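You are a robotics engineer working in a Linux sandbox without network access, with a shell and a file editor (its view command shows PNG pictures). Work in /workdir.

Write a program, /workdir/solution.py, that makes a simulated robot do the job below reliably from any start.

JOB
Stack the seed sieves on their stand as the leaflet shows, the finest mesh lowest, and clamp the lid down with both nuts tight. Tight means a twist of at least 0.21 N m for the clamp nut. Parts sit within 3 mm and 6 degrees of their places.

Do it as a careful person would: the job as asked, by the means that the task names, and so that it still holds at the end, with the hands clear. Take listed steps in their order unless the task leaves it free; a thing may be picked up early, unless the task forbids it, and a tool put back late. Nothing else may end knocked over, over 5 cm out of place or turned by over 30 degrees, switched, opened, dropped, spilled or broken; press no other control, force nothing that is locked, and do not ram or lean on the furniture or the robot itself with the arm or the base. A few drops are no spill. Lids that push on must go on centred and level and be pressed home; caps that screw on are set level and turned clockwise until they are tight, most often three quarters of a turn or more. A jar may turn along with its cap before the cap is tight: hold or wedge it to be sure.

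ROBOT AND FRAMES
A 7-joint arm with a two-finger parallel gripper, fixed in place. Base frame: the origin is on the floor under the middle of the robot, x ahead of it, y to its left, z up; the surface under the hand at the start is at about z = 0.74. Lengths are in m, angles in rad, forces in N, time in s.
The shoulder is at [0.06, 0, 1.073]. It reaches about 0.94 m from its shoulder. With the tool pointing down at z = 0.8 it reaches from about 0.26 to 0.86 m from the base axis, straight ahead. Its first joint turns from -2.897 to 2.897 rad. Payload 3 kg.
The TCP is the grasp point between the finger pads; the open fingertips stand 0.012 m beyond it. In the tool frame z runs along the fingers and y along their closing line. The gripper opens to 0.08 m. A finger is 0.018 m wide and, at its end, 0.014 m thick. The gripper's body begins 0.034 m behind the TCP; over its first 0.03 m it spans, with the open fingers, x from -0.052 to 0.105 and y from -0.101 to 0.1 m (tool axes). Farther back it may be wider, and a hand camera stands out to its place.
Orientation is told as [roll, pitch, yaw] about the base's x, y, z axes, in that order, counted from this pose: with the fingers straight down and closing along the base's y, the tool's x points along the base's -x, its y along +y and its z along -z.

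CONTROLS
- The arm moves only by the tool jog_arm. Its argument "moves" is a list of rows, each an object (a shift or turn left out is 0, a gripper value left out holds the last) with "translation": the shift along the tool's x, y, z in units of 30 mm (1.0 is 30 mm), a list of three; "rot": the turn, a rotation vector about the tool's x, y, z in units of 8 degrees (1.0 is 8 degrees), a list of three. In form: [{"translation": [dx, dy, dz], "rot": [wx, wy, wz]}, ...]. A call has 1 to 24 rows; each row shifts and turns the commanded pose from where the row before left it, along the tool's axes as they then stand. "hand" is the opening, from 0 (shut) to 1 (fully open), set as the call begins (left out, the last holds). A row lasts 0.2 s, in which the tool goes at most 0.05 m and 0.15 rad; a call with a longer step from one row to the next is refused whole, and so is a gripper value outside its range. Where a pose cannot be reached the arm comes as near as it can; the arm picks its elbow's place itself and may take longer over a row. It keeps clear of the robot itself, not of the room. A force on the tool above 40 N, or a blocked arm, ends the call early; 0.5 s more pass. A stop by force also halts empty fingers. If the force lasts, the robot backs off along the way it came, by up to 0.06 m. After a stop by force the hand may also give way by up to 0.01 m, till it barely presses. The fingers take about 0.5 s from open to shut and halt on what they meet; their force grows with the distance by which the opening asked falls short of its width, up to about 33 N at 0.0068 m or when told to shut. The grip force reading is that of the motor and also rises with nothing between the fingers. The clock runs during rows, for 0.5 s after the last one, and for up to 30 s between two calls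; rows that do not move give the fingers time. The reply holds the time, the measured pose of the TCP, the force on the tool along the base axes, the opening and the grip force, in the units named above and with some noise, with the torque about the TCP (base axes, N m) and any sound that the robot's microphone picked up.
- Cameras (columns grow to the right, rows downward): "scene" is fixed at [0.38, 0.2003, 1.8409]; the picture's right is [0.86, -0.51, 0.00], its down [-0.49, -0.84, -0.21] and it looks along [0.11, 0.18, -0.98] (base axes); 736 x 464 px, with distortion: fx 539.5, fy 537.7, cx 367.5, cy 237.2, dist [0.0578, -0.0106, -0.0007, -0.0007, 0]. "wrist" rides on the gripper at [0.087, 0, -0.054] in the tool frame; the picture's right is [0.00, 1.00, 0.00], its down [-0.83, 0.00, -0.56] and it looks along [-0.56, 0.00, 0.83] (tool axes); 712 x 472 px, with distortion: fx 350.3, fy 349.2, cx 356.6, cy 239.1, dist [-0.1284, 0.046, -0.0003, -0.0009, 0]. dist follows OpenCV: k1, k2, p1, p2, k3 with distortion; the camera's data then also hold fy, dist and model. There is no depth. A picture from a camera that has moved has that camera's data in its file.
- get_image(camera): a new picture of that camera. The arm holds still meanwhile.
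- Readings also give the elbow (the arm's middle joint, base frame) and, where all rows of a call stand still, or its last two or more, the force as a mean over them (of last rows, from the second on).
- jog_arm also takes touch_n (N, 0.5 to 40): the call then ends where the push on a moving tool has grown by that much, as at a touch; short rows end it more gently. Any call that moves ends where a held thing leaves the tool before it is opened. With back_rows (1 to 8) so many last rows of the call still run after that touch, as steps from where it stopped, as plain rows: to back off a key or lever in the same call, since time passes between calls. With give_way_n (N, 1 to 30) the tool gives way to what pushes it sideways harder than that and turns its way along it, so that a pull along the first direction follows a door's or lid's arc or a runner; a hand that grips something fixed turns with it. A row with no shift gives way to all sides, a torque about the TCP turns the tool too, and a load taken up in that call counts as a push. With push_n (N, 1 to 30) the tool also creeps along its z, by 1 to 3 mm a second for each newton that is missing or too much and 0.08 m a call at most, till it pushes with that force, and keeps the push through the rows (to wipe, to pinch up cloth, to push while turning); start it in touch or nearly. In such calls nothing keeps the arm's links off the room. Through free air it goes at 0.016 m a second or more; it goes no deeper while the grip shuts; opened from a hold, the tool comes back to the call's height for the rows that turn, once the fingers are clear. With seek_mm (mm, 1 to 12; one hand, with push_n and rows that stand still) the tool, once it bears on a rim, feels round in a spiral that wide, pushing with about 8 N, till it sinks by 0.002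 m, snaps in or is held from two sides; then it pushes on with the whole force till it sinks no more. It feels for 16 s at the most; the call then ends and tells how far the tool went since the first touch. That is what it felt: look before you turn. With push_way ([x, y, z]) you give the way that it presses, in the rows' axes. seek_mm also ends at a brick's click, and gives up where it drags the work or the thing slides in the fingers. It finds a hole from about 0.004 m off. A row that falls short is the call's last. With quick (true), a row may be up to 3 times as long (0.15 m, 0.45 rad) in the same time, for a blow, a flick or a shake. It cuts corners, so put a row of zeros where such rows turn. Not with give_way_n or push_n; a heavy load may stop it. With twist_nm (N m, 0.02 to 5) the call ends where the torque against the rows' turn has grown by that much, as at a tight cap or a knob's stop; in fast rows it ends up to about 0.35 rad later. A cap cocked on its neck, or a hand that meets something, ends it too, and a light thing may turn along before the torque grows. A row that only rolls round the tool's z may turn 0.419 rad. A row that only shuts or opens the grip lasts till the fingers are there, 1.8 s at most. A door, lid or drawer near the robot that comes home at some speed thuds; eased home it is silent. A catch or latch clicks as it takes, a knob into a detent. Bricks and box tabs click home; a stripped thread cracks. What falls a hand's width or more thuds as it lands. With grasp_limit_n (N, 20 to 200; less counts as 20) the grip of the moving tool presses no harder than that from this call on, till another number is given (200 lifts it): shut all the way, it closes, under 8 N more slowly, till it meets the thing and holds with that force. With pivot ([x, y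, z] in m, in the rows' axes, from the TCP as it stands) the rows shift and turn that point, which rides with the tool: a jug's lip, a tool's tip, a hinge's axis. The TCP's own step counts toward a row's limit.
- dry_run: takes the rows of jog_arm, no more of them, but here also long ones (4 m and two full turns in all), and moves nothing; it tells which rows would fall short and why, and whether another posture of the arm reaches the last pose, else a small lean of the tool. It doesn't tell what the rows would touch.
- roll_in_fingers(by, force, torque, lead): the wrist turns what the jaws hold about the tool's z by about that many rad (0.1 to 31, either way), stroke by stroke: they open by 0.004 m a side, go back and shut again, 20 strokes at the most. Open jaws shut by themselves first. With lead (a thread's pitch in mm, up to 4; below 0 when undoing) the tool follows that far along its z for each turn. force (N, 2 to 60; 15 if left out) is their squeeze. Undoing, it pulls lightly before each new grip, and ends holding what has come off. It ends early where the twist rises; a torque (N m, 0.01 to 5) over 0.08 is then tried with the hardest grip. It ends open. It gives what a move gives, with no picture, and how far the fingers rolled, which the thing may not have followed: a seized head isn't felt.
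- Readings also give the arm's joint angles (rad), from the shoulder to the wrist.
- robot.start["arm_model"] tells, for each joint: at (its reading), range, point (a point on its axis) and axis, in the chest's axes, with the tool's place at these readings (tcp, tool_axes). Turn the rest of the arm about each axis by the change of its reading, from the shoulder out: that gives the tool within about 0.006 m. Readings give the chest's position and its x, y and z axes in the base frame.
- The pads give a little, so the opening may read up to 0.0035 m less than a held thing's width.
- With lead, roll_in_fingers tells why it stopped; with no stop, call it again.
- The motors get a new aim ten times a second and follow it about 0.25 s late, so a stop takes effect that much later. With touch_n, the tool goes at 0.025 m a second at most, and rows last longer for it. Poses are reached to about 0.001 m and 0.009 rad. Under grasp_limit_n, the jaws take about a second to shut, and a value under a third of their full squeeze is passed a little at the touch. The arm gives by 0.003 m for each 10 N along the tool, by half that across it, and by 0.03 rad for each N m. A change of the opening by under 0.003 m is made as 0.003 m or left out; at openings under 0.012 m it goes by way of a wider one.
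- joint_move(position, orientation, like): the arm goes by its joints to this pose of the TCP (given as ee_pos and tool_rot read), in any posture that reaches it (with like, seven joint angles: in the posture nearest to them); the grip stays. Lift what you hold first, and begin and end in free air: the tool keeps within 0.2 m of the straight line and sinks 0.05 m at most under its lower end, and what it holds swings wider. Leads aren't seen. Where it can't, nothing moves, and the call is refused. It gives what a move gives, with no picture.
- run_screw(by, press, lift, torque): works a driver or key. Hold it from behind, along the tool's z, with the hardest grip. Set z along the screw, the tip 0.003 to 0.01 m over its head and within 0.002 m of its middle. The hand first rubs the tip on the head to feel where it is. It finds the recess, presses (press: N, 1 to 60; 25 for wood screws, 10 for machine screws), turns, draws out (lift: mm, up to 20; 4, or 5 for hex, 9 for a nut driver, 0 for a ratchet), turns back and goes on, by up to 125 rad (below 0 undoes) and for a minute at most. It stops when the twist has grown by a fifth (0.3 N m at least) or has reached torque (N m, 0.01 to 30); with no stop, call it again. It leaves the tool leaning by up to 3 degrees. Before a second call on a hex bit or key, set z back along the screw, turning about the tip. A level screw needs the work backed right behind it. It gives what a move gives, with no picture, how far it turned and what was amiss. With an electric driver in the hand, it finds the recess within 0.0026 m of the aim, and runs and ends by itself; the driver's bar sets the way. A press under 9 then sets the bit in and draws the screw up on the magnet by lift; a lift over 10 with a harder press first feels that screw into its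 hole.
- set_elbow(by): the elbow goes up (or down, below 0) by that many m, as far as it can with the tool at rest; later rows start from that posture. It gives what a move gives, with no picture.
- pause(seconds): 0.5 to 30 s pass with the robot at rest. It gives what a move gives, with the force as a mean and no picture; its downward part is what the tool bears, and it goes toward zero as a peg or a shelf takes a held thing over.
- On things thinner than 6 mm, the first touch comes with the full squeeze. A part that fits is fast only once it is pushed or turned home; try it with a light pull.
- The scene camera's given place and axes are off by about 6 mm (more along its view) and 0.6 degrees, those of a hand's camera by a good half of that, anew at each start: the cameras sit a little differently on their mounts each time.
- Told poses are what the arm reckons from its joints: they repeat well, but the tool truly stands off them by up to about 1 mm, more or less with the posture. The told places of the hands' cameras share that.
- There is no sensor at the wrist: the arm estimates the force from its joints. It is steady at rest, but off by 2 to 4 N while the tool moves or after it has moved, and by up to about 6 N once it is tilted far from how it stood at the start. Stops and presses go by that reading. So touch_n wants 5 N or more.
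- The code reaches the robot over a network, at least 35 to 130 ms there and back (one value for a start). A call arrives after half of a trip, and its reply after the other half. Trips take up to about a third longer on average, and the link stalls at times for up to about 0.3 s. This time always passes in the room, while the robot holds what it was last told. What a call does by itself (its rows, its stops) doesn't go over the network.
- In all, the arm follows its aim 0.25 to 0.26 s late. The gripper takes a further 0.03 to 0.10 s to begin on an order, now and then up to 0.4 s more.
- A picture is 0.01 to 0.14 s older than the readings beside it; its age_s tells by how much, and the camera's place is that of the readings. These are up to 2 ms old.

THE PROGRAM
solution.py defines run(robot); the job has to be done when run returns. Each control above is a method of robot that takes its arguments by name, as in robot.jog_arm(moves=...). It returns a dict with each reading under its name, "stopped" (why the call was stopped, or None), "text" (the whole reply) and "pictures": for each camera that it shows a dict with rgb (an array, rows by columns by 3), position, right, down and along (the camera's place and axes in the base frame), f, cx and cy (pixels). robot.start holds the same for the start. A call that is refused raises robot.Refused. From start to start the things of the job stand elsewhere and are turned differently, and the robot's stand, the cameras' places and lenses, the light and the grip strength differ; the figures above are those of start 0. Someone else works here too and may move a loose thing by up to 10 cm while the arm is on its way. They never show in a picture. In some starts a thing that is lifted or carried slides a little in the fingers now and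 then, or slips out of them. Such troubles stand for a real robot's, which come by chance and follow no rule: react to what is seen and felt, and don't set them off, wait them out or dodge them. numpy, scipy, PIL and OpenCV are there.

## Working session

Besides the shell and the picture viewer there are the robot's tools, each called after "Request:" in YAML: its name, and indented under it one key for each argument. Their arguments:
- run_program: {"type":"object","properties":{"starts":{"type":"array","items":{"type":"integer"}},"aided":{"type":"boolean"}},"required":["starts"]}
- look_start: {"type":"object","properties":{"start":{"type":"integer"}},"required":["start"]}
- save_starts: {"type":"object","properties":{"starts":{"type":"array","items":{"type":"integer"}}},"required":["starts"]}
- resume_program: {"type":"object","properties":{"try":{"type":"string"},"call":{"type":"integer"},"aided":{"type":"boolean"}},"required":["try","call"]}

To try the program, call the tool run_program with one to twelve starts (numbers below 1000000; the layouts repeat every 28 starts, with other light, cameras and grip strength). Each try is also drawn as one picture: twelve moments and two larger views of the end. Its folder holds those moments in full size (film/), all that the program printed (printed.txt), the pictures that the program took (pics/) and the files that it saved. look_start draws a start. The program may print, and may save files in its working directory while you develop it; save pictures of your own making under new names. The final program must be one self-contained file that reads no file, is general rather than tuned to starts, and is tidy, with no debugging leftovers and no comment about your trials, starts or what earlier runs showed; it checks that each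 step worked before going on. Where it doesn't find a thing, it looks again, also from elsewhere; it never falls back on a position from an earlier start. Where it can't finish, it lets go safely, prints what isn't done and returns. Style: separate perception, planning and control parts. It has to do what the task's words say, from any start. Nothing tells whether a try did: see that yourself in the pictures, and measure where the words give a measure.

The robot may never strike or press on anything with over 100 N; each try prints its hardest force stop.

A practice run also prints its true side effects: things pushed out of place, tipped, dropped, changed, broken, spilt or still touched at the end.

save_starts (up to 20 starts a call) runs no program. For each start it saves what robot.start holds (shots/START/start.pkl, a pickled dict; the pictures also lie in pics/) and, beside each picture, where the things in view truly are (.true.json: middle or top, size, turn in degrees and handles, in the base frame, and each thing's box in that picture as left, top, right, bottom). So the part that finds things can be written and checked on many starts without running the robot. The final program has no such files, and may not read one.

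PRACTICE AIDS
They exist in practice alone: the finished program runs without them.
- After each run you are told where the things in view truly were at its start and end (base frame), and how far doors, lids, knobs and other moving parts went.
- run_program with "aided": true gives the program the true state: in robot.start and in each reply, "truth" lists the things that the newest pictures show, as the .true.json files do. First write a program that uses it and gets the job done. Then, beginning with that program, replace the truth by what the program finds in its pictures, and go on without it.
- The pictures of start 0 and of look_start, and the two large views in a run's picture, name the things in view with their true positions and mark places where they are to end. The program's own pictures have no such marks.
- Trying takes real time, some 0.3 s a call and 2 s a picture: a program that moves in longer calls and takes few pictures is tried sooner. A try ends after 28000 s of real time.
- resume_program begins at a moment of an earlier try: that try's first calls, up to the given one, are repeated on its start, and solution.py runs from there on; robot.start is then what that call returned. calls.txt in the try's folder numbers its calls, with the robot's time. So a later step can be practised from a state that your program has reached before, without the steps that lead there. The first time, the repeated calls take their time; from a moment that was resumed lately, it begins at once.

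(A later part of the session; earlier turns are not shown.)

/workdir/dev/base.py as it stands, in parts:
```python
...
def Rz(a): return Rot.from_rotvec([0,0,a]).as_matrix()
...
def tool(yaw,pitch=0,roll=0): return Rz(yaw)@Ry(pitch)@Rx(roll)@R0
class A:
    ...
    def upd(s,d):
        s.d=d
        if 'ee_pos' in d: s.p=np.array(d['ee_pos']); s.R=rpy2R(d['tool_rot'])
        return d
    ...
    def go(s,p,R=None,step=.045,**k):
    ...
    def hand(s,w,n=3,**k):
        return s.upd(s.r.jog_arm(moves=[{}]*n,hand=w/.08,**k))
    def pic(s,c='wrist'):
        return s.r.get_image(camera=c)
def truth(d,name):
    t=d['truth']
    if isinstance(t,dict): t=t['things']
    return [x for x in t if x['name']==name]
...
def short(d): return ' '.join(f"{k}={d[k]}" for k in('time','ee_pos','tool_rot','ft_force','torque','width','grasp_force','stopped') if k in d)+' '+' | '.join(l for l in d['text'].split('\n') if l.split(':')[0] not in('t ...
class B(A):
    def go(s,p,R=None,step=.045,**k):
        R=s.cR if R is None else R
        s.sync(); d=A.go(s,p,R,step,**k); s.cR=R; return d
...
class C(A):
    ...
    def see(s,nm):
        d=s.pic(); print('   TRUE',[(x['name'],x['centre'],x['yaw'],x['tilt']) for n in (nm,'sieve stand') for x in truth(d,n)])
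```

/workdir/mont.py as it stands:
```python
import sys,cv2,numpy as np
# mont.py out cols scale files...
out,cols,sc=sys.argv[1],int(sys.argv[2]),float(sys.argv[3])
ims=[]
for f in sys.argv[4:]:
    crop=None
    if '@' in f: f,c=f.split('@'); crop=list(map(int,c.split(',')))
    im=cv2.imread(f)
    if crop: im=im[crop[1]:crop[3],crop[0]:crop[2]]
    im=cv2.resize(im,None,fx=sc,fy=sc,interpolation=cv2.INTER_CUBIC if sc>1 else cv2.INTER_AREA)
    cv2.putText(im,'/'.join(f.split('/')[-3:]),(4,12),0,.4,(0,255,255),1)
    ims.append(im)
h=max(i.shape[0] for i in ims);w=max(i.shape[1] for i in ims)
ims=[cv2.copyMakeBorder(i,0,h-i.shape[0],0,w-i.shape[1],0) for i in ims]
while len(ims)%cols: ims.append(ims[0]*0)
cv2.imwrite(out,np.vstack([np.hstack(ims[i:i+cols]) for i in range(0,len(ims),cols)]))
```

```bash
cd /workdir; R=$(ls -d runs/* | tail -1); echo $R; sed -e 's/torque=[^]]*\]//; s/tool_rot=//; s/the force on the tool changed.*//; s/stopped=None.*//; s/time=//;s/ee_pos=//' -e "s/, ('sieve stand', \[0.598, 0.207, 0.846\], -70.0, 0)//" $R/printed.txt | cut -c1-170 | awk 'NR<=17 || (NR>=61 && NR<=75) || NR>=84' | grep -v -e '^open' -e ' over '
```

```text
runs/008_start8
   TRUE [('catch pan', [0.694, 0.409, 0.76], -78.0, 0)]
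down 8.4 [0.6633, 0.3892, 0.7689] [-0.002, 0.0, 2.147] ft_force=[-1.0, 0.6, 2.2]  width=0.0201 grasp_force=0.1 
shut 10.0 [0.6633, 0.3892, 0.7692] [-0.003, 0.0, 2.147] ft_force=[-1.1, 0.9, 2.8]  width=0.0041 grasp_force=23.5 
   TRUE [('catch pan', [0.694, 0.409, 0.76], -78.0, 0)]
up 11.4 [0.6628, 0.3891, 0.8191] [0.0, 0.0, 2.147] ft_force=[0.1, 0.1, -0.7]  width=0.0041 grasp_force=23.6 
   TRUE [('catch pan', [0.693, 0.409, 0.81], -78.0, 1)]
in 24.8 [0.5661, 0.1907, 0.8005] [-0.004, -0.004, 2.023] ft_force=[-1.1, -1.0, 1.2]  width=0.0041 grasp_force=24.0 
   TRUE [('catch pan', [0.598, 0.206, 0.791], -85.0, 1)]
set 28.2 [0.5662, 0.1909, 0.7802] [-0.005, -0.004, 2.023] ft_force=[-1.7, 0.1, 3.3]  width=0.0041 grasp_force=23.8 stopped=stopped in row 13: 
pause 29.3 [0.5662, 0.1909, 0.7802] [-0.005, -0.004, 2.023] ft_force=[-1.7, 0.5, 3.2]  width=0.0041 grasp_force=23.8 
   TRUE [('catch pan', [0.599, 0.207, 0.771], -85.0, 0)]
   TRUE [('catch pan', [0.599, 0.206, 0.771], -85.0, 0)]
   TRUE [('catch pan', [0.599, 0.206, 0.771], -85.0, 0)]
   TRUE [('blue sieve', [0.543, 0.592, 0.76], -78.0, 0)]
   TRUE [('orange sieve', [0.65, 0.614, 0.76], -78.0, 0)]
down 124.3 [0.6246, 0.5872, 0.7687] [-0.17, 0.0, 2.379] ft_force=[-2.2, 0.9, 2.2]  width=0.0201 grasp_force=0.0 
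shut 125.9 [0.6245, 0.5871, 0.7686] [-0.168, 0.0, 2.379] ft_force=[-2.2, 0.7, 2.1]  width=0.0031 grasp_force=24.5 
   TRUE [('orange sieve', [0.65, 0.614, 0.765], -77.0, 9)]
up 127.3 [0.6241, 0.5873, 0.8182] [-0.168, 0.0, 2.379] ft_force=[-1.0, 1.1, -0.3]  width=0.0031 grasp_force=23.9 
   TRUE [('orange sieve', [0.649, 0.614, 0.815], -77.0, 9)]
in 137.2 [0.5658, 0.1906, 0.8955] [-0.002, 0.0, 2.025] ft_force=[-2.1, 1.2, 1.8]  width=0.0031 grasp_force=23.6 
   TRUE [('orange sieve', [0.598, 0.206, 0.886], -98.0, 0)]
set 140.4 [0.5659, 0.1912, 0.8723] [-0.002, 0.0, 2.025] ft_force=[-1.7, 0.2, 0.8]  width=0.0031 grasp_force=24.1 
pause 141.5 [0.5659, 0.1912, 0.8724] [-0.002, 0.0, 2.027] ft_force=[-1.8, 0.4, 1.0]  width=0.0031 grasp_force=24.4 
   TRUE [('orange sieve', [0.598, 0.207, 0.863], -98.0, 0)]
   TRUE [('orange sieve', [0.6, 0.207, 0.843], -98.0, 0)]
   TRUE [('orange sieve', [0.6, 0.207, 0.843], -98.0, 0)]
   TRUE [('red sieve', [0.598, 0.208, 0.911], -96.0, 0)]
set 167.2 [0.5657, 0.1918, 0.8965] [-0.002, 0.004, 2.026] ft_force=[-0.4, 0.2, 1.9]  width=0.0034 grasp_force=23.9 
pause 168.2 [0.5656, 0.1918, 0.8964] [-0.003, 0.004, 2.026] ft_force=[-0.5, 0.0, 2.0]  width=0.0034 grasp_force=24.1 
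   TRUE [('red sieve', [0.598, 0.208, 0.887], -96.0, 0)]
   TRUE [('red sieve', [0.6, 0.207, 0.867], -96.0, 0)]
   TRUE [('red sieve', [0.6, 0.207, 0.867], -96.0, 0)]
   TRUE [('sieve lid', [0.722, -0.035, 0.758], -7.0, 0)]
down 178.8 [0.722, -0.0346, 0.7691] [0.004, 0.0, -0.049] ft_force=[-1.2, 1.2, 2.3]  width=0.0405 grasp_force=0.0 
shut 180.4 [0.7219, -0.0346, 0.769] [0.004, 0.0, -0.049] ft_force=[-1.0, 1.5, 2.7]  width=0.0211 grasp_force=23.4 
   TRUE [('sieve lid', [0.722, -0.034, 0.759], -7.0, 0)]
up 181.8 [0.7217, -0.0346, 0.8189] [0.004, 0.0, -0.049] ft_force=[-1.4, 0.7, 0.0]  width=0.0211 grasp_force=24.3 
   TRUE [('sieve lid', [0.722, -0.035, 0.808], -7.0, 0)]
in 190.0 [0.5987, 0.2069, 0.9444] [-0.003, 0.004, 1.248] ft_force=[-1.4, -0.2, 1.5]  width=0.0211 grasp_force=23.8 
   TRUE [('sieve lid', [0.599, 0.207, 0.934], 68.0, 0)]
set 193.2 [0.599, 0.207, 0.9215] [-0.003, 0.004, 1.248] ft_force=[-1.5, 0.3, 1.4]  width=0.0211 grasp_force=24.0 
pause 194.3 [0.599, 0.207, 0.9217] [-0.003, 0.004, 1.248] ft_force=[-1.2, 0.3, 1.4]  width=0.0211 grasp_force=24.5 
   TRUE [('sieve lid', [0.599, 0.207, 0.911], 68.0, 0)]
   TRUE [('sieve lid', [0.599, 0.208, 0.889], 68.0, 0)]
   TRUE [('sieve lid', [0.599, 0.208, 0.889], 68.0, 0)]
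   TRUE [('clamp bar', [0.654, -0.116, 0.758], -80.0, 0)]
down 204.2 [0.6542, -0.1162, 0.763] [0.004, 0.0, 1.744] ft_force=[-1.1, 0.4, 2.9]  width=0.0452 grasp_force=0.1 
shut 205.8 [0.6542, -0.1162, 0.7631] [0.004, 0.0, 1.745] ft_force=[-1.8, 0.5, 4.5]  width=0.0235 grasp_force=24.5 
   TRUE [('clamp bar', [0.654, -0.116, 0.758], -80.0, 0)]
up 207.2 [0.6534, -0.1161, 0.8133] [0.004, 0.0, 1.745] ft_force=[-1.0, 0.5, 0.2]  width=0.0235 grasp_force=24.3 
   TRUE [('clamp bar', [0.654, -0.116, 0.808], -80.0, 0)]
in 215.0 [0.5988, 0.2062, 0.9735] [-0.002, -0.002, 1.927] ft_force=[-2.3, 0.0, 3.0]  width=0.0235 grasp_force=23.8 
   TRUE [('clamp bar', [0.599, 0.206, 0.968], -70.0, 0)]
set 219.8 [0.5989, 0.2066, 0.9377] [-0.002, -0.002, 1.927] ft_force=[-1.8, 1.2, 2.7]  width=0.0235 grasp_force=24.1 stopped=stopped in row 20: 
pause 220.9 [0.5989, 0.2067, 0.9377] [-0.002, -0.002, 1.927] ft_force=[-1.6, 1.3, 2.7]  width=0.0235 grasp_force=24.4 
   TRUE [('clamp bar', [0.599, 0.207, 0.933], -70.0, 0)]
   TRUE [('clamp bar', [0.599, 0.207, 0.932], -70.0, 0)]
   TRUE [('clamp bar', [0.599, 0.207, 0.932], -70.0, 0)]
   TRUE [('steel washer', [0.734, -0.112, 0.754], -80.0, 0), ('steel washer', [0.745, -0.171, 0.754], -80.0, 0)]
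down 230.7 [0.7339, -0.1121, 0.7601] [0.003, 0.0, 0.176] ft_force=[0.2, -0.4, 1.5]  width=0.0394 grasp_force=0.0 
shut 232.3 [0.7338, -0.112, 0.7601] [0.003, 0.0, 0.176] ft_force=[0.2, -0.6, 1.9]  width=0.0211 grasp_force=24.1 
   TRUE [('steel washer', [0.734, -0.112, 0.754], -80.0, 0), ('steel washer', [0.745, -0.171, 0.754], -80.0, 0)]
up 233.7 [0.7335, -0.1118, 0.8099] [0.003, 0.0, 0.176] ft_force=[-1.0, 0.6, 1.0]  width=0.0211 grasp_force=24.0 
   TRUE [('steel washer', [0.734, -0.112, 0.804], -80.0, 0), ('steel washer', [0.745, -0.171, 0.754], -80.0, 0)]
in 241.6 [0.5757, 0.269, 0.9719] [0.003, 0.003, 0.352] ft_force=[-0.9, 0.2, 1.7]  width=0.0211 grasp_force=24.0 
   TRUE [('steel washer', [0.576, 0.269, 0.966], -70.0, 0), ('steel washer', [0.745, -0.171, 0.754], -80.0, 0)]
set 245.0 [0.5757, 0.2694, 0.9498] [0.002, 0.001, 0.351] ft_force=[-1.2, -0.1, 3.1]  width=0.0211 grasp_force=23.8 stopped=stopped in row 14: 
pause 246.1 [0.5756, 0.2694, 0.9498] [0.0, 0.002, 0.351] ft_force=[-0.9, 0.1, 2.9]  width=0.0211 grasp_force=23.5 
   TRUE [('steel washer', [0.576, 0.269, 0.944], -70.0, 0), ('steel washer', [0.745, -0.171, 0.754], -80.0, 0)]
   TRUE [('steel washer', [0.576, 0.269, 0.938], -70.0, 0), ('steel washer', [0.745, -0.171, 0.754], -80.0, 0)]
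   TRUE [('steel washer', [0.576, 0.269, 0.938], -70.0, 0), ('steel washer', [0.745, -0.171, 0.754], -80.0, 0)]
   TRUE [('steel washer', [0.576, 0.269, 0.938], -70.0, 0), ('steel washer', [0.745, -0.171, 0.754], -80.0, 0)]
down 256.8 [0.7445, -0.1713, 0.7605] [0.0, 0.002, 0.18] ft_force=[-0.4, 1.1, 1.2]  width=0.0401 grasp_force=0.0 
shut 258.3 [0.7445, -0.1713, 0.7605] [0.0, 0.002, 0.18] ft_force=[-0.4, 1.0, 1.0]  width=0.0211 grasp_force=24.1 
   TRUE [('steel washer', [0.576, 0.269, 0.938], -70.0, 0), ('steel washer', [0.745, -0.171, 0.754], -80.0, 0)]
up 259.7 [0.7445, -0.1714, 0.8103] [0.0, 0.002, 0.18] ft_force=[-0.8, 1.5, 2.3]  width=0.0211 grasp_force=23.7 
   TRUE [('steel washer', [0.576, 0.269, 0.938], -70.0, 0), ('steel washer', [0.745, -0.171, 0.804], -80.0, 0)]
in 266.0 [0.6211, 0.1451, 0.9713] [0.002, 0.003, 0.351] ft_force=[-1.1, 0.9, 1.8]  width=0.0204 grasp_force=24.5 
   TRUE [('steel washer', [0.576, 0.269, 0.938], -70.0, 0), ('steel washer', [0.621, 0.145, 0.964], -59.0, 0)]
set 268.6 [0.6216, 0.1452, 0.9599] [0.002, 0.003, 0.351] ft_force=[-1.8, -0.2, 0.8]  width=0.0204 grasp_force=24.1 stopped=stopped in row 9: 
pause 269.6 [0.6217, 0.1452, 0.9598] [0.002, 0.003, 0.351] ft_force=[-1.8, -0.3, 0.5]  width=0.0204 grasp_force=23.7 
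   TRUE [('steel washer', [0.576, 0.269, 0.938], -70.0, 0), ('steel washer', [0.621, 0.145, 0.953], -57.0, 5)]
   TRUE [('steel washer', [0.576, 0.269, 0.938], -70.0, 0), ('steel washer', [0.62, 0.145, 0.938], -57.0, 0)]
   TRUE [('steel washer', [0.576, 0.269, 0.938], -70.0, 0), ('steel washer', [0.62, 0.145, 0.938], -57.0, 0)]
   TRUE [('clamp nut', [0.859, -0.076, 0.747], -71.0, 0), ('clamp nut', [0.763, 0.095, 0.752], -157.0, 0)]
down 279.1 [0.8588, -0.0757, 0.762] [0.002, -0.096, -0.103] ft_force=[0.5, 0.9, 3.2]  width=0.0452 grasp_force=0.0 stopped=stopped in row 1: 
shut 280.7 [0.8588, -0.076, 0.762] [0.002, -0.096, -0.103] ft_force=[0.4, 0.2, 2.4]  width=0.0252 grasp_force=24.0 
   TRUE [('clamp nut', [0.859, -0.075, 0.748], -72.0, 0), ('clamp nut', [0.763, 0.095, 0.752], -157.0, 0)]
up 281.9 [0.8579, -0.0758, 0.804] [0.002, -0.098, -0.094] ft_force=[-1.7, 0.1, 0.4]  width=0.0252 grasp_force=23.9 
   TRUE [('clamp nut', [0.858, -0.075, 0.79], -71.0, 0), ('clamp nut', [0.763, 0.095, 0.752], -157.0, 0)]
in 288.6 [0.5762, 0.2689, 0.9801] [-0.003, -0.103, 0.351] ft_force=[-1.6, 0.2, 2.3]  width=0.0252 grasp_force=24.0 
   TRUE [('clamp nut', [0.576, 0.269, 0.966], -46.0, 0), ('clamp nut', [0.763, 0.095, 0.752], -157.0, 0)]
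set 290.9 [0.5755, 0.2692, 0.9691] [-0.001, -0.103, 0.352] ft_force=[-1.1, 1.2, 1.9]  width=0.0252 grasp_force=24.6 stopped=stopped in row 8: 
pause 291.9 [0.5755, 0.2692, 0.9691] [-0.001, -0.103, 0.352] ft_force=[-1.2, 1.1, 1.5]  width=0.0252 grasp_force=24.5 
   TRUE [('clamp nut', [0.575, 0.269, 0.954], -46.0, 0), ('clamp nut', [0.763, 0.095, 0.752], -157.0, 0)]
```

```bash
cd /workdir; R=runs/008_start8; sed -n 46,52p $R/printed.txt | cut -c1-420; grep -E '^(clamp nut over)' $R/printed.txt | cut -c1-300; F=($(ls $R/pics/*wrist.png | tail -n +2)); echo ${#F[@]}; python3 mont.py v/a.png 3 .9 ${F[3]} ${F[4]} ${F[6]} ${F[10]} ${F[11]} ${F[13]} ${F[21]} ${F[44]} ${F[45]};  python3 mont.py v/b.png 3 .9 ${F[51]} ${F[52]} ${F[55]} ${F[58]} ${F[59]} ${F[62]} ${F[72]} ${F[73]} ${F[74]}; tail -8 $R/calls.txt; mkdir -p data/008; cp -r $R/pics data/008/
```

```text
yellow sieve over time=96.4 ee_pos=[0.5599, 0.3388, 0.8336] tool_rot=[0.021, 0.009, 3.007] ft_force=[-0.1, 1.4, 1.7] torque=[0.05, -0.08, 0.06] width=0.0204 grasp_force=0.0 stopped=stopped in row 5: the force on the tool passed its limit at 339 N (the readings are from after the stop); the commanded pose is now the measured one stops so far: 1, the hardest at 339 N | stopped in row 5: the force on the tool passed its
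   TRUE [('yellow sieve', [0.565, 0.375, 0.76], 41.0, 0), ('sieve stand', [0.598, 0.207, 0.846], -70.0, 0)]
down time=97.4 ee_pos=[0.56, 0.3392, 0.8345] tool_rot=[0.01, 0.003, 3.009] ft_force=[-2.1, 0.4, 1.8] torque=[-0.16, -0.04, -0.24] width=0.0204 grasp_force=0.0 stopped=stopped in row 1: the force on the tool changed by as much as was asked; the commanded pose now lies on the row's line, as far along as the tool got stops so far: 1, the hardest at 339 N | stopped in row 1: the force on the tool changed by as much as wa
shut time=99.0 ee_pos=[0.56, 0.3392, 0.8345] tool_rot=[0.01, 0.003, 3.009] ft_force=[-0.8, 0.3, 0.9] torque=[-0.09, 0.13, -0.17] width=0.0 grasp_force=17.3 stopped=None mean force: [-0.92, 0.3, 0.9] | stops so far: 1, the hardest at 339 N
   TRUE [('yellow sieve', [0.565, 0.375, 0.76], 41.0, 0), ('sieve stand', [0.598, 0.207, 0.846], -70.0, 0)]
up time=100.0 ee_pos=[0.5618, 0.3382, 0.8328] tool_rot=[0.023, 0.028, 3.0] ft_force=[-6.9, -4.2, 29.3] torque=[-1.35, -0.68, -0.38] width=0.0 grasp_force=18.1 stopped=None stops so far: 1, the hardest at 339 N
   TRUE [('yellow sieve', [0.565, 0.375, 0.76], 41.0, 0), ('sieve stand', [0.598, 0.207, 0.846], -70.0, 0)]
clamp nut over time=276.7 ee_pos=[0.8587, -0.0757, 0.7948] tool_rot=[0.004, -0.096, -0.103] ft_force=[-1.5, 0.0, 2.2] torque=[0.12, -0.12, -0.09] width=0.0452 grasp_force=0.0 stopped=None stops so far: 1, the hardest at 339 N
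75
208 282.0 s get_image
209 283.7 s jog_arm
210 286.1 s joint_move
211 288.6 s jog_arm
212 288.7 s get_image
213 290.9 s jog_arm
214 291.9 s pause
215 291.9 s get_image
```

View /workdir/v/a.png

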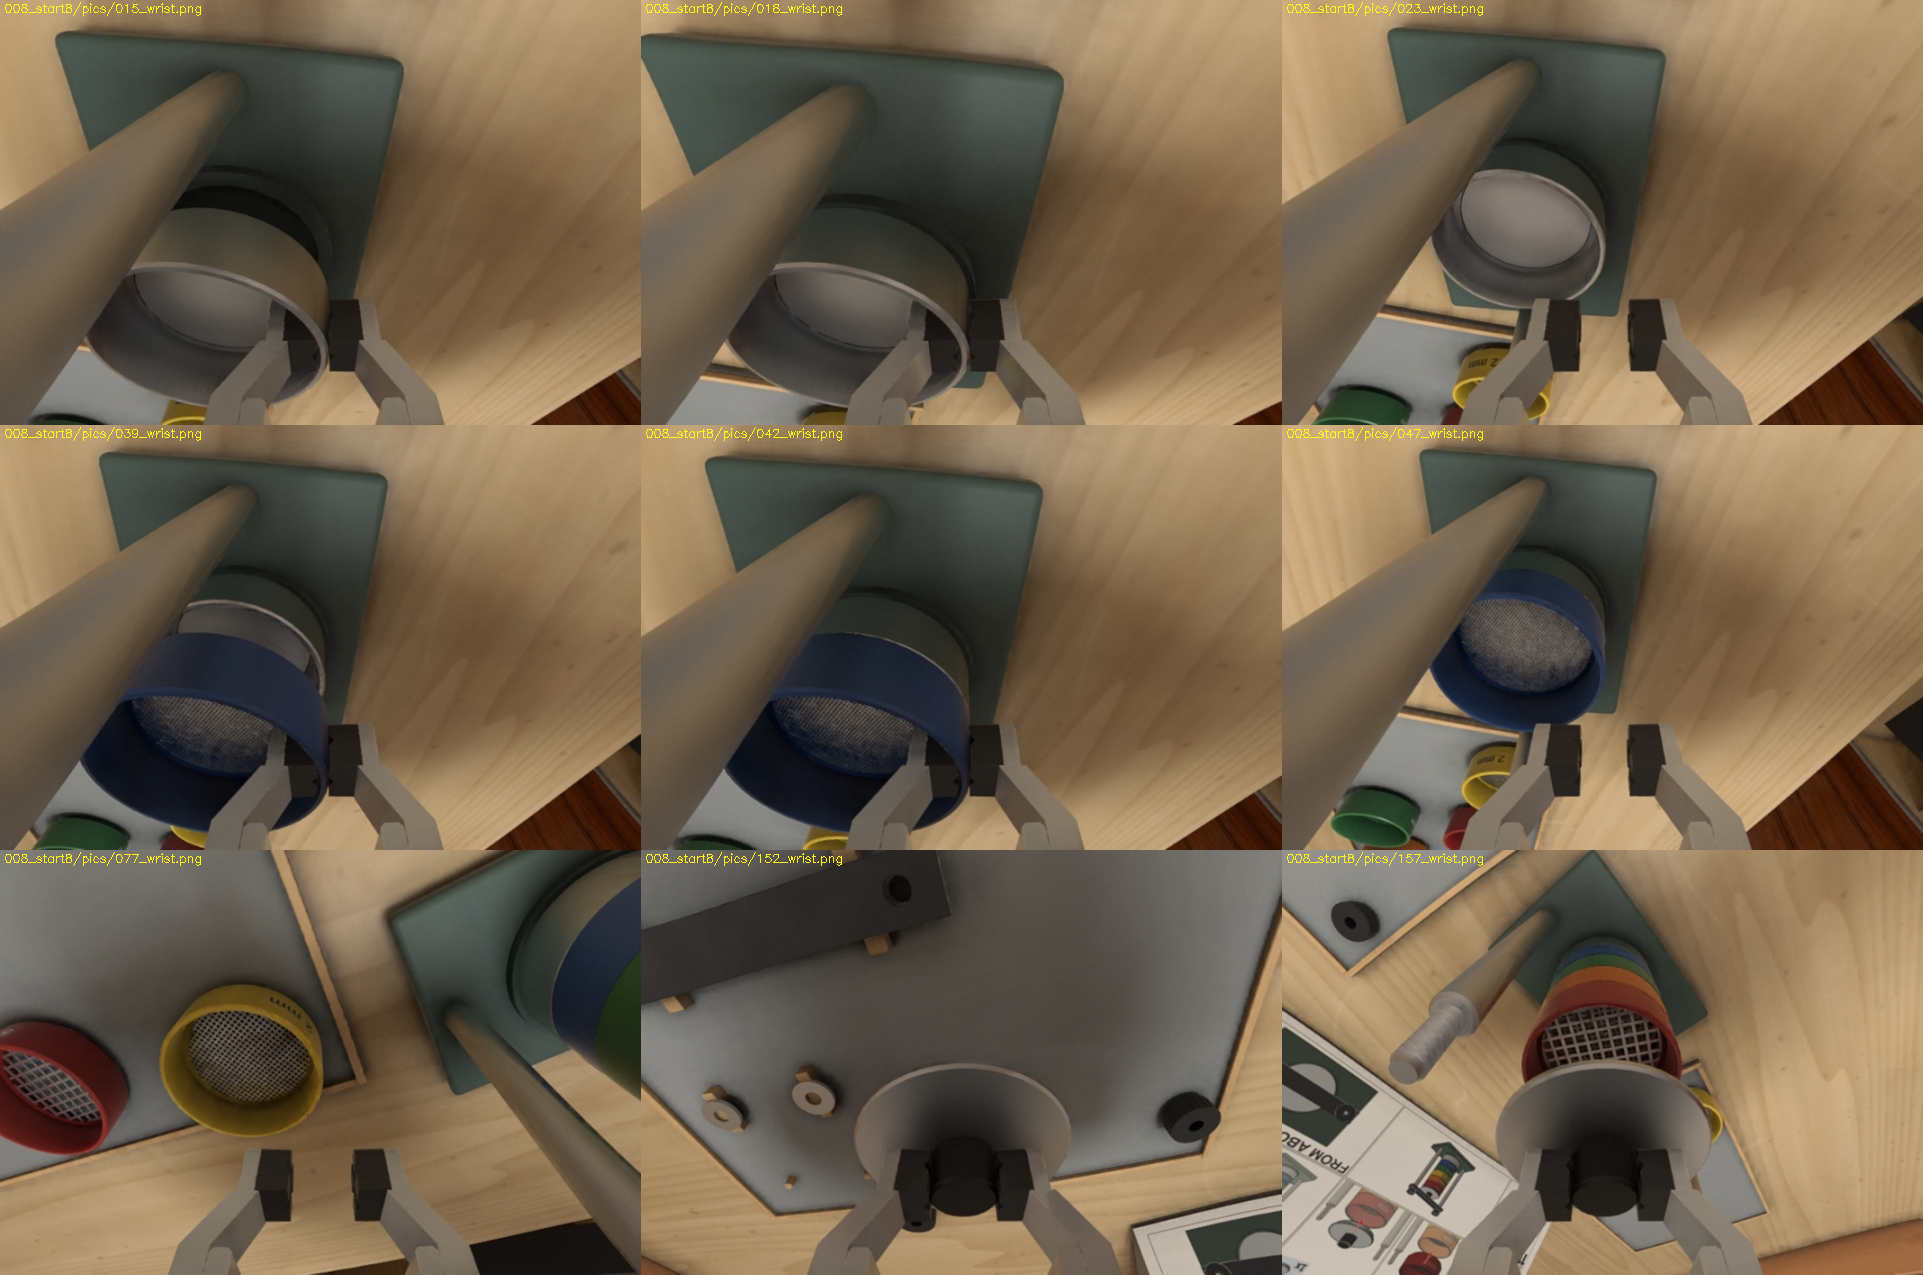

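View /workdir/v/b.png

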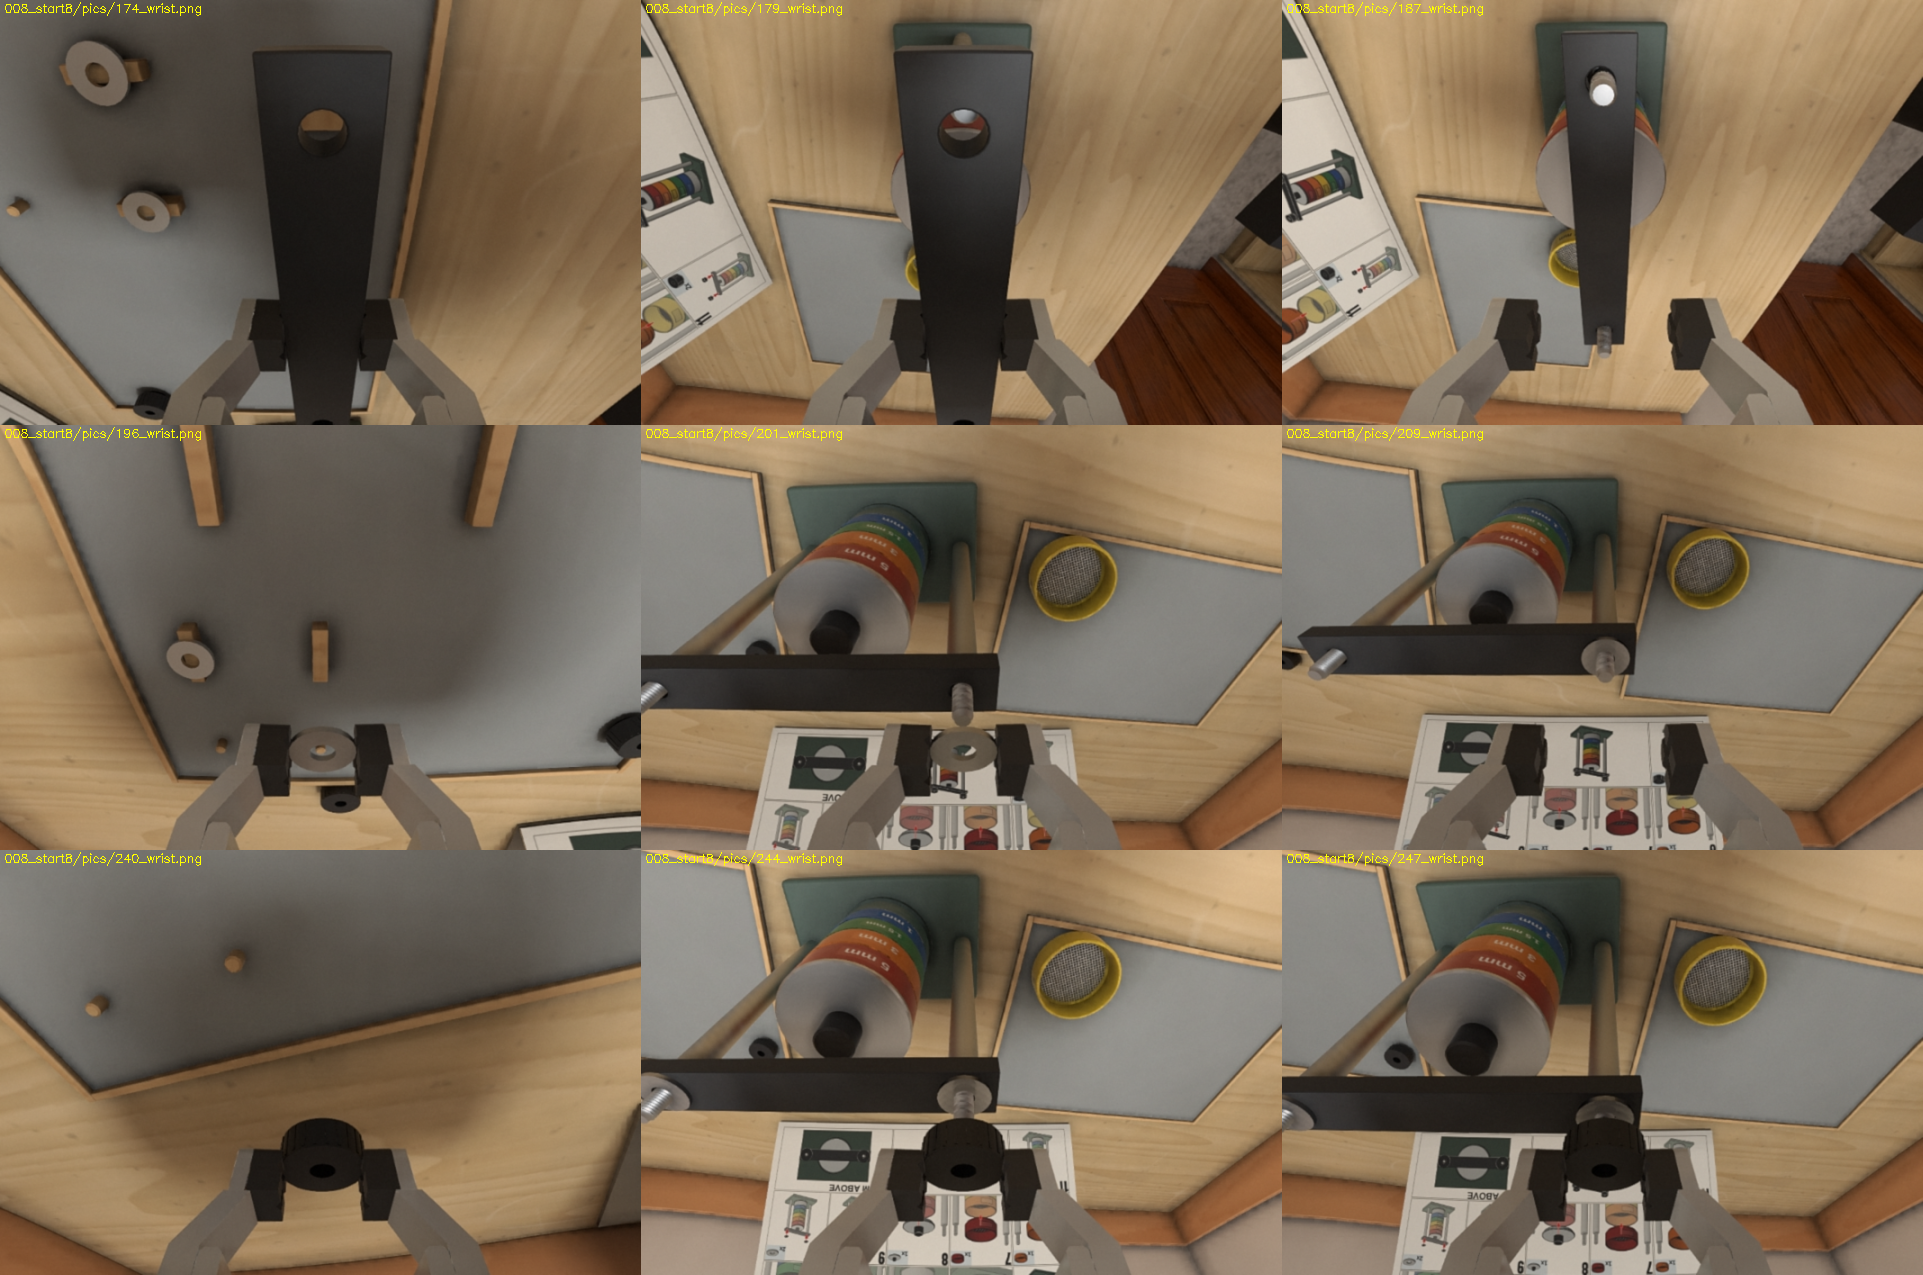

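```bash
cd /workdir; cat > dev/e6.py <<'E'
def run(robot):
    a=C(robot); print(robot.start.keys())
    c=np.array([.59847,.20677,0]); F=-1.21878+np.pi/2; Z=np.array([0,0,1.])
    f=Rz(F)[:,0]; l=Rz(F)[:,1]; p=c+.066*l; nm='clamp nut'
    print(short(a.hand(.04))); a.see(nm)
    print(short(a.go(p+Z*.963,tool(F),step=.002))); a.see(nm)
    for by in (3,6.28,12.56,31,31):
        d=a.upd(robot.roll_in_fingers(by=by,force=20,torque=.3,lead=1.25)); print(by,short(d)); a.see(nm)
    print(d['text'],d.keys())
E
cat dev/base.py dev/e6.py > solution.py
```

```text
(no output)
```

Request:
resume_program:
  try: "008_start8"
  call: 214
  aided: true

```text
start 8: the program ran to its end; ended at 463 s after 14 calls; force stops 1, the hardest at 339 N; side effects: none; picture: runs/009_start8/film.png
truly, at the start (base frame, m): sieve stand middle [0.598, 0.207, 0.846], turned -70.0 degrees; catch pan middle [0.694, 0.409, 0.76], turned -78.0 degrees; blue sieve middle [0.543, 0.592, 0.76], turned -78.0 degrees; green sieve middle [0.672, 0.512, 0.76], turned -78.0 degrees; yellow sieve middle [0.565, 0.375, 0.76], turned 41.0 degrees; orange sieve middle [0.65, 0.614, 0.76], turned -78.0 degrees; red sieve middle [0.564, 0.489, 0.76], turned -78.0 degrees; sieve lid middle [0.722, -0.035, 0.758], turned -7.0 degrees; clamp bar middle [0.654, -0.116, 0.758], turned -80.0 degrees; steel washer middle [0.734, -0.112, 0.754], turned -80.0 degrees; steel washer middle [0.745, -0.171, 0.754], turned -80.0 degrees; clamp nut middle [0.859, -0.076, 0.747], turned -71.0 degrees; clamp nut middle [0.763, 0.095, 0.752], turned -157.0 degrees
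truly, at the end (base frame, m): sieve stand middle [0.598, 0.207, 0.846], turned -70.0 degrees; catch pan middle [0.598, 0.207, 0.771], turned -85.0 degrees; blue sieve middle [0.598, 0.207, 0.795], turned -104.0 degrees; green sieve middle [0.598, 0.207, 0.819], turned -95.0 degrees; yellow sieve middle [0.565, 0.375, 0.76], turned 41.0 degrees; orange sieve middle [0.599, 0.207, 0.843], turned -98.0 degrees; red sieve middle [0.599, 0.207, 0.867], turned -96.0 degrees; sieve lid middle [0.599, 0.208, 0.889], turned 68.0 degrees; clamp bar middle [0.599, 0.207, 0.932], turned -70.0 degrees; steel washer middle [0.575, 0.269, 0.938], turned -71.0 degrees; steel washer middle [0.62, 0.145, 0.938], turned -57.0 degrees; clamp nut middle [0.575, 0.269, 0.947], turned -62.0 degrees; sieve tray middle [0.618, 0.5, 0.744], turned -78.0 degrees; sieve leaflet middle [0.925, 0.336, 0.873], turned -70.0 degrees; clamp parts tray middle [0.718, -0.054, 0.746], turned -80.0 degrees
rs rolled: 6.283 | strokes: 3
   TRUE [('clamp nut', [0.575, 0.269, 0.953], 141.0, 0), ('clamp nut', [0.763, 0.095, 0.752], -157.0, 0), ('sieve stand', [0.598, 0.207, 0.846], -70.0, 0)]
12.56 time=385.0 ee_pos=[0.5751, 0.2688, 0.9595] tool_rot=[0.019, 0.0, -0.548] ft_force=[-1.0, -0.3, 0.4] torque=[0.04, 0.02, -0.13] width=0.0422 grasp_force=0.0 stopped=None mean force: [-1.11, -0.29, 0.39] | stops so far: 1, the hardest at 339 N | fingers rolled: 12.566 | strokes: 5
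   TRUE [('clamp nut', [0.575, 0.269, 0.95], 140.0, 0), ('clamp nut', [0.763, 0.095, 0.752], -157.0, 0), ('sieve stand', [0.598, 0.207, 0.846], -70.0, 0)]
31 time=452.2 ee_pos=[0.5759, 0.2683, 0.956] tool_rot=[0.017, -0.003, -0.562] ft_force=[-1.1, 1.1, 2.1] torque=[-0.01, 0.06, -0.14] width=0.0425 grasp_force=0.1 stopped=the twist at the wrist rose to the torque asked for mean force: [-1.08, 1.12, 2.13] | stops so far: 1, the hardest at 339 N | fingers rolled: 16.284 | strokes: 7 | stopped: the twist at the wrist rose to the torque asked for
   TRUE [('clamp nut', [0.575, 0.269, 0.947], -55.0, 0), ('clamp nut', [0.763, 0.095, 0.752], -157.0, 0), ('sieve stand', [0.598, 0.207, 0.846], -70.0, 0)]
31 time=463.3 ee_pos=[0.5761, 0.2682, 0.9561] tool_rot=[0.009, -0.005, -0.686] ft_force=[-1.0, 1.1, 1.8] torque=[-0.06, -0.11, 0.04] width=0.0394 grasp_force=0.1 stopped=the twist at the wrist rose to the torque asked for mean force: [-0.97, 1.08, 1.79] | stops so far: 1, the hardest at 339 N | fingers rolled: 0.017 | strokes: 2 | stopped: the twist at the wrist rose to the torque asked for
   TRUE [('clamp nut', [0.575, 0.269, 0.947], -62.0, 0), ('clamp nut', [0.763, 0.095, 0.752], -157.0, 0), ('sieve stand', [0.598, 0.207, 0.846], -70.0, 0)]
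time: 463.3
ee_pos: [0.5761, 0.2682, 0.9561]
tool_rot: [0.009, -0.005, -0.686]
ft_force: [-1.0, 1.1, 1.8]
mean force: [-0.97, 1.08, 1.79]
torque: [-0.06, -0.11, 0.04]
width: 0.0394
grasp_force: 0.1
joint angles: [0.387, 0.234, 0.094, 2.082, -0.033, 0.817, 1.189]
elbow: [0.1988, 0.0651, 1.3611]
chest position: [0.0, 0.0002, 1.0729]
chest axes: [[1.0, 0.0, 0.0], [0.0, 1.0, 0.0], [0.0, 0.0, 1.0]]
stops so far: 1, the hardest at 339 N
fingers rolled: 0.017
strokes: 2
stopped: the twist at the wrist rose to the torque asked for dict_keys(['stopped', 'text', 'time', 'ee_pos', 'tool_rot', 'ft_force', 'mean force', 'torque', 'width', 'grasp_force', 'joint angles', 'elbow', 'chest position', 'chest axes', 'stops so far', 'fingers rolled', 'strokes', 'truth', 'pictures'])
```

```bash
cd /workdir; R=$(ls -d runs/* | tail -1); echo $R; head -12 $R/printed.txt | cut -c1-600
```

```text
runs/009_start8
dict_keys(['stopped', 'text', 'time', 'ee_pos', 'tool_rot', 'ft_force', 'mean force', 'torque', 'width', 'grasp_force', 'joint angles', 'elbow', 'chest position', 'chest axes', 'stops so far', 'truth', 'pictures', 'arm_model'])
time=293.2 ee_pos=[0.5755, 0.2691, 0.9691] tool_rot=[-0.002, -0.103, 0.353] ft_force=[-1.1, 1.2, 1.6] torque=[-0.2, 0.03, -0.09] width=0.0401 grasp_force=0.1 stopped=None mean force: [-1.15, 1.13, 1.61] | stops so far: 1, the hardest at 339 N
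   TRUE [('clamp nut', [0.575, 0.269, 0.954], -46.0, 0), ('clamp nut', [0.763, 0.095, 0.752], -157.0, 0), ('sieve stand', [0.598, 0.207, 0.846], -70.0, 0)]
time=294.6 ee_pos=[0.5757, 0.2682, 0.9634] tool_rot=[0.004, 0.0, 0.353] ft_force=[-2.2, 0.5, 0.6] torque=[0.0, -0.18, 0.01] width=0.0401 grasp_force=0.1 stopped=None stops so far: 1, the hardest at 339 N
   TRUE [('clamp nut', [0.575, 0.269, 0.954], -46.0, 0), ('clamp nut', [0.763, 0.095, 0.752], -157.0, 0), ('sieve stand', [0.598, 0.207, 0.846], -70.0, 0)]
3 time=311.5 ee_pos=[0.5756, 0.2687, 0.963] tool_rot=[0.005, 0.002, -0.56] ft_force=[-1.0, 1.1, 1.4] torque=[-0.14, 0.1, 0.04] width=0.0401 grasp_force=0.2 stopped=None mean force: [-0.94, 1.02, 1.39] | stops so far: 1, the hardest at 339 N | fingers rolled: 3.002 | strokes: 3
   TRUE [('clamp nut', [0.575, 0.269, 0.954], 141.0, 0), ('clamp nut', [0.763, 0.095, 0.752], -157.0, 0), ('sieve stand', [0.598, 0.207, 0.846], -70.0, 0)]
6.28 time=337.7 ee_pos=[0.5755, 0.2687, 0.9614] tool_rot=[0.012, 0.007, -0.546] ft_force=[-1.4, 0.1, 2.1] torque=[0.12, -0.08, 0.09] width=0.0422 grasp_force=0.0 stopped=None mean force: [-1.29, 0.01, 2.08] | stops so far: 1, the hardest at 339 N | fingers rolled: 6.283 | strokes: 3
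   TRUE [('clamp nut', [0.575, 0.269, 0.953], 141.0, 0), ('clamp nut', [0.763, 0.095, 0.752], -157.0, 0), ('sieve stand', [0.598, 0.207, 0.846], -70.0, 0)]
12.56 time=385.0 ee_pos=[0.5751, 0.2688, 0.9595] tool_rot=[0.019, 0.0, -0.548] ft_force=[-1.0, -0.3, 0.4] torque=[0.04, 0.02, -0.13] width=0.0422 grasp_force=0.0 stopped=None mean force: [-1.11, -0.29, 0.39] | stops so far: 1, the hardest at 339 N | fingers rolled: 12.566 | strokes: 5
   TRUE [('clamp nut', [0.575, 0.269, 0.95], 140.0, 0), ('clamp nut', [0.763, 0.095, 0.752], -157.0, 0), ('sieve stand', [0.598, 0.207, 0.846], -70.0, 0)]
31 time=452.2 ee_pos=[0.5759, 0.2683, 0.956] tool_rot=[0.017, -0.003, -0.562] ft_force=[-1.1, 1.1, 2.1] torque=[-0.01, 0.06, -0.14] width=0.0425 grasp_force=0.1 stopped=the twist at the wrist rose to the torque asked for mean force: [-1.08, 1.12, 2.13] | stops so far: 1, the hardest at 339 N | fingers rolled: 16.284 | strokes: 7 | stopped: the twist at the wrist rose to the torque asked for
```

```bash
cd /workdir; cat > dev/e7.py <<'E'
def run(robot):
    a=C(robot)
    c=np.array([.59847,.20677,0]); F=-1.21878+np.pi/2; Z=np.array([0,0,1.])
    f=Rz(F)[:,0]; l=Rz(F)[:,1]; p=c+.066*l; nm='clamp nut'
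    def yaw(): return [(x['centre'][2],x['yaw']) for x in truth(a.pic(),nm)][0]
    a.hand(.04)
    a.go(p+Z*.9605,tool(F),step=.002)
    def turn(deg,n=1,**k):
        d=a.upd(robot.jog_arm(moves=[{'rot':[0,0,deg/n/8]}]*n,**k)); return (round(np.degrees(d['tool_rot'][2]),1),d['torque'][2],d['ft_force'][2],d['width'],d['stopped'])
    for i in range(5):
        print(a.hand(0,4)['width']); a.hand(.04); print('open',turn(-15,3))
    print('open cw',[turn(2) for i in range(5)])
    a.hand(0,4); print('free cw',[turn(2) for i in range(5)],yaw())
    d=a.upd(robot.roll_in_fingers(by=31,force=20,torque=.3,lead=1.25)); print(short(d),yaw())
    d=a.upd(robot.roll_in_fingers(by=31,force=20,torque=.3,lead=1.25)); print(short(d),yaw())
    print('open ccw',[turn(-2) for i in range(3)])
    a.hand(0,4); print(yaw())
    for i in range(10): print('ccw',turn(-1.5),yaw())
    print(turn(-45,6),yaw())
    print(turn(20,6),yaw())
    for i in range(28): print('cw',turn(2.5),yaw())
    print(short(a.d))
E
cat dev/base.py dev/e7.py > solution.py
```

```text
(no output)
```

Request:
resume_program:
  try: "008_start8"
  call: 214
  aided: true

```text
start 8: the program ran to its end; ended at 494 s after 118 calls; force stops 0; side effects: sv nut0 is still touched; picture: runs/010_start8/film.png
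truly, at the start (base frame, m): sieve stand middle [0.598, 0.207, 0.846], turned -70.0 degrees; catch pan middle [0.694, 0.409, 0.76], turned -78.0 degrees; blue sieve middle [0.543, 0.592, 0.76], turned -78.0 degrees; green sieve middle [0.672, 0.512, 0.76], turned -78.0 degrees; yellow sieve middle [0.565, 0.375, 0.76], turned 41.0 degrees; orange sieve middle [0.65, 0.614, 0.76], turned -78.0 degrees; red sieve middle [0.564, 0.489, 0.76], turned -78.0 degrees; sieve lid middle [0.722, -0.035, 0.758], turned -7.0 degrees; clamp bar middle [0.654, -0.116, 0.758], turned -80.0 degrees; steel washer middle [0.734, -0.112, 0.754], turned -80.0 degrees; steel washer middle [0.745, -0.171, 0.754], turned -80.0 degrees; clamp nut middle [0.859, -0.076, 0.747], turned -71.0 degrees; clamp nut middle [0.763, 0.095, 0.752], turned -157.0 degrees
truly, at the end (base frame, m): sieve stand middle [0.598, 0.208, 0.846], turned -70.0 degrees; catch pan middle [0.598, 0.208, 0.771], turned -85.0 degrees; blue sieve middle [0.598, 0.208, 0.795], turned -104.0 degrees; green sieve middle [0.599, 0.208, 0.819], turned -95.0 degrees; yellow sieve middle [0.565, 0.375, 0.76], turned 41.0 degrees; orange sieve middle [0.599, 0.208, 0.843], turned -98.0 degrees; red sieve middle [0.6, 0.208, 0.867], turned -96.0 degrees; sieve lid middle [0.6, 0.208, 0.889], turned 67.0 degrees; clamp bar middle [0.599, 0.208, 0.932], turned -70.0 degrees; steel washer middle [0.576, 0.27, 0.938], turned -70.0 degrees; clamp nut middle [0.575, 0.27, 0.947], turned -33.0 degrees; clamp nut middle [0.763, 0.095, 0.752], turned -157.0 degrees; sieve tray middle [0.618, 0.5, 0.744], turned -78.0 degrees; sieve leaflet middle [0.925, 0.336, 0.873], turned -70.0 degrees; clamp parts tray middle [0.718,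 -0.054, 0.746], turned -80.0 degrees
5, 0.0262, None) (0.947, -3.0)
ccw (np.float64(-62.5), -0.16, 2.3, 0.0262, None) (0.947, -1.0)
ccw (np.float64(-60.9), -0.05, 0.3, 0.0262, None) (0.947, 0.0)
ccw (np.float64(-59.6), -0.21, 1.8, 0.0262, None) (0.947, 2.0)
ccw (np.float64(-58.0), -0.13, 1.2, 0.0262, None) (0.947, 3.0)
ccw (np.float64(-56.2), -0.03, 1.3, 0.0262, None) (0.947, 5.0)
ccw (np.float64(-54.7), -0.15, 1.7, 0.0262, None) (0.947, 6.0)
(np.float64(-9.8), -0.16, 0.8, 0.0262, None) (0.947, 52.0)
(np.float64(-29.7), -0.01, 1.0, 0.0258, None) (0.947, 36.0)
cw (np.float64(-32.3), -0.23, 2.0, 0.0255, None) (0.947, 33.0)
cw (np.float64(-34.6), -0.22, 0.6, 0.0255, None) (0.947, 31.0)
cw (np.float64(-37.3), -0.01, 0.9, 0.0255, None) (0.947, 28.0)
cw (np.float64(-39.6), -0.23, 0.3, 0.0255, None) (0.947, 26.0)
cw (np.float64(-42.3), -0.12, 1.6, 0.0255, None) (0.947, 23.0)
cw (np.float64(-44.7), -0.11, 0.9, 0.0255, None) (0.947, 21.0)
cw (np.float64(-47.3), -0.12, 1.8, 0.0255, None) (0.947, 19.0)
cw (np.float64(-49.9), -0.16, 1.2, 0.0255, None) (0.947, 16.0)
cw (np.float64(-52.0), 0.06, 1.1, 0.0255, None) (0.947, 14.0)
cw (np.float64(-54.7), -0.06, 0.8, 0.0255, None) (0.947, 11.0)
cw (np.float64(-57.4), -0.2, 2.0, 0.0255, None) (0.947, 9.0)
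cw (np.float64(-59.6), -0.13, 1.9, 0.0255, None) (0.947, 6.0)
cw (np.float64(-62.3), -0.05, 1.5, 0.0255, None) (0.947, 4.0)
cw (np.float64(-64.7), -0.23, 2.5, 0.0255, None) (0.947, 1.0)
cw (np.float64(-66.9), -0.13, 1.2, 0.0255, None) (0.947, -1.0)
cw (np.float64(-69.6), -0.1, 1.4, 0.0255, None) (0.947, -4.0)
cw (np.float64(-72.2), -0.07, 0.4, 0.0255, None) (0.947, -6.0)
cw (np.float64(-74.8), -0.04, 1.4, 0.0255, None) (0.947, -9.0)
cw (np.float64(-77.5), -0.15, 2.7, 0.0255, None) (0.947, -12.0)
cw (np.float64(-79.7), -0.13, 1.2, 0.0255, None) (0.947, -14.0)
cw (np.float64(-82.4), -0.03, 1.8, 0.0255, None) (0.947, -16.0)
cw (np.float64(-84.6), -0.05, 0.7, 0.0255, None) (0.947, -19.0)
cw (np.float64(-87.2), -0.18, 1.4, 0.0255, None) (0.947, -21.0)
cw (np.float64(-89.5), -0.09, 2.3, 0.0255, None) (0.947, -23.0)
cw (np.float64(-92.2), 0.03, 1.4, 0.0255, None) (0.947, -26.0)
cw (np.float64(-94.6), -0.01, 2.3, 0.0255, None) (0.947, -28.0)
cw (np.float64(-97.3), 0.1, 1.3, 0.0255, None) (0.947, -31.0)
cw (np.float64(-99.7), -0.1, 2.0, 0.0255, None) (0.947, -33.0)
time=493.5 ee_pos=[0.5752, 0.2701, 0.9515] tool_rot=[0.002, 0.019, -1.74] ft_force=[0.1, 0.2, 2.0] torque=[-0.05, -0.18, -0.1] width=0.0255 grasp_force=23.8 stopped=None stops so far: 1, the hardest at 339 N
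```

```bash
cd /workdir; R=$(ls -d runs/* | tail -1); echo $R; head -24 $R/printed.txt | sed 's/np.float64//g'| cut -c1-600
```

```text
runs/010_start8
0.0255
open ((35.4), -0.09, 1.2, 0.0394, None)
0.0272
open ((50.2), 0.01, 0.5, 0.0401, None)
0.0272
open ((65.1), 0.05, 1.2, 0.0401, None)
0.0255
open ((80.1), -0.07, 0.8, 0.0394, None)
0.0269
open ((95.3), 0.03, 2.2, 0.0401, None)
open cw [((93.4), 0.08, 0.6, 0.0401, None), ((90.9), 0.04, 2.2, 0.0401, None), ((89.2), -0.04, 1.3, 0.0401, None), ((87.2), 0.03, 1.4, 0.0401, None), ((85.0), -0.03, 2.1, 0.0401, None)]
free cw [((83.1), -0.11, 2.7, 0.0272, None), ((81.4), -0.21, 2.3, 0.0272, None), ((79.2), 0.0, 2.2, 0.0272, None), ((77.2), 0.15, 0.8, 0.0272, None), ((75.3), 0.05, 1.3, 0.0272, None)] (0.954, -54.0)
time=385.1 ee_pos=[0.5751, 0.2705, 0.9562] tool_rot=[0.005, 0.015, -1.307] ft_force=[-1.7, 0.5, 1.0] torque=[-0.14, -0.12, -0.14] width=0.0422 grasp_force=0.0 stopped=None mean force: [-1.55, 0.79, 1.06] | stops so far: 1, the hardest at 339 N | fingers rolled: 18.326 | strokes: 7 (0.951, -21.0)
time=454.5 ee_pos=[0.5752, 0.2702, 0.9518] tool_rot=[0.008, 0.012, -1.327] ft_force=[-1.3, 0.5, 1.4] torque=[0.03, -0.08, -0.25] width=0.0425 grasp_force=0.1 stopped=None mean force: [-1.19, 0.58, 1.39] | stops so far: 1, the hardest at 339 N | fingers rolled: 18.85 | strokes: 7 (0.947, -9.0)
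open ccw [((-73.9), -0.11, 1.3, 0.0425, None), ((-71.7), -0.34, 1.3, 0.0425, None), ((-69.8), -0.16, 1.2, 0.0425, None)]
(0.947, -9.0)
ccw ((-68.4), -0.24, 1.1, 0.0262, None) (0.947, -7.0)
ccw ((-66.8), -0.15, 0.1, 0.0262, None) (0.947, -6.0)
ccw ((-65.3), -0.08, 1.9, 0.0262, None) (0.947, -4.0)
ccw ((-64.0), -0.11, 1.5, 0.0262, None) (0.947, -3.0)
ccw ((-62.5), -0.16, 2.3, 0.0262, None) (0.947, -1.0)
ccw ((-60.9), -0.05, 0.3, 0.0262, None) (0.947, 0.0)
ccw ((-59.6), -0.21, 1.8, 0.0262, None) (0.947, 2.0)
ccw ((-58.0), -0.13, 1.2, 0.0262, None) (0.947, 3.0)
```

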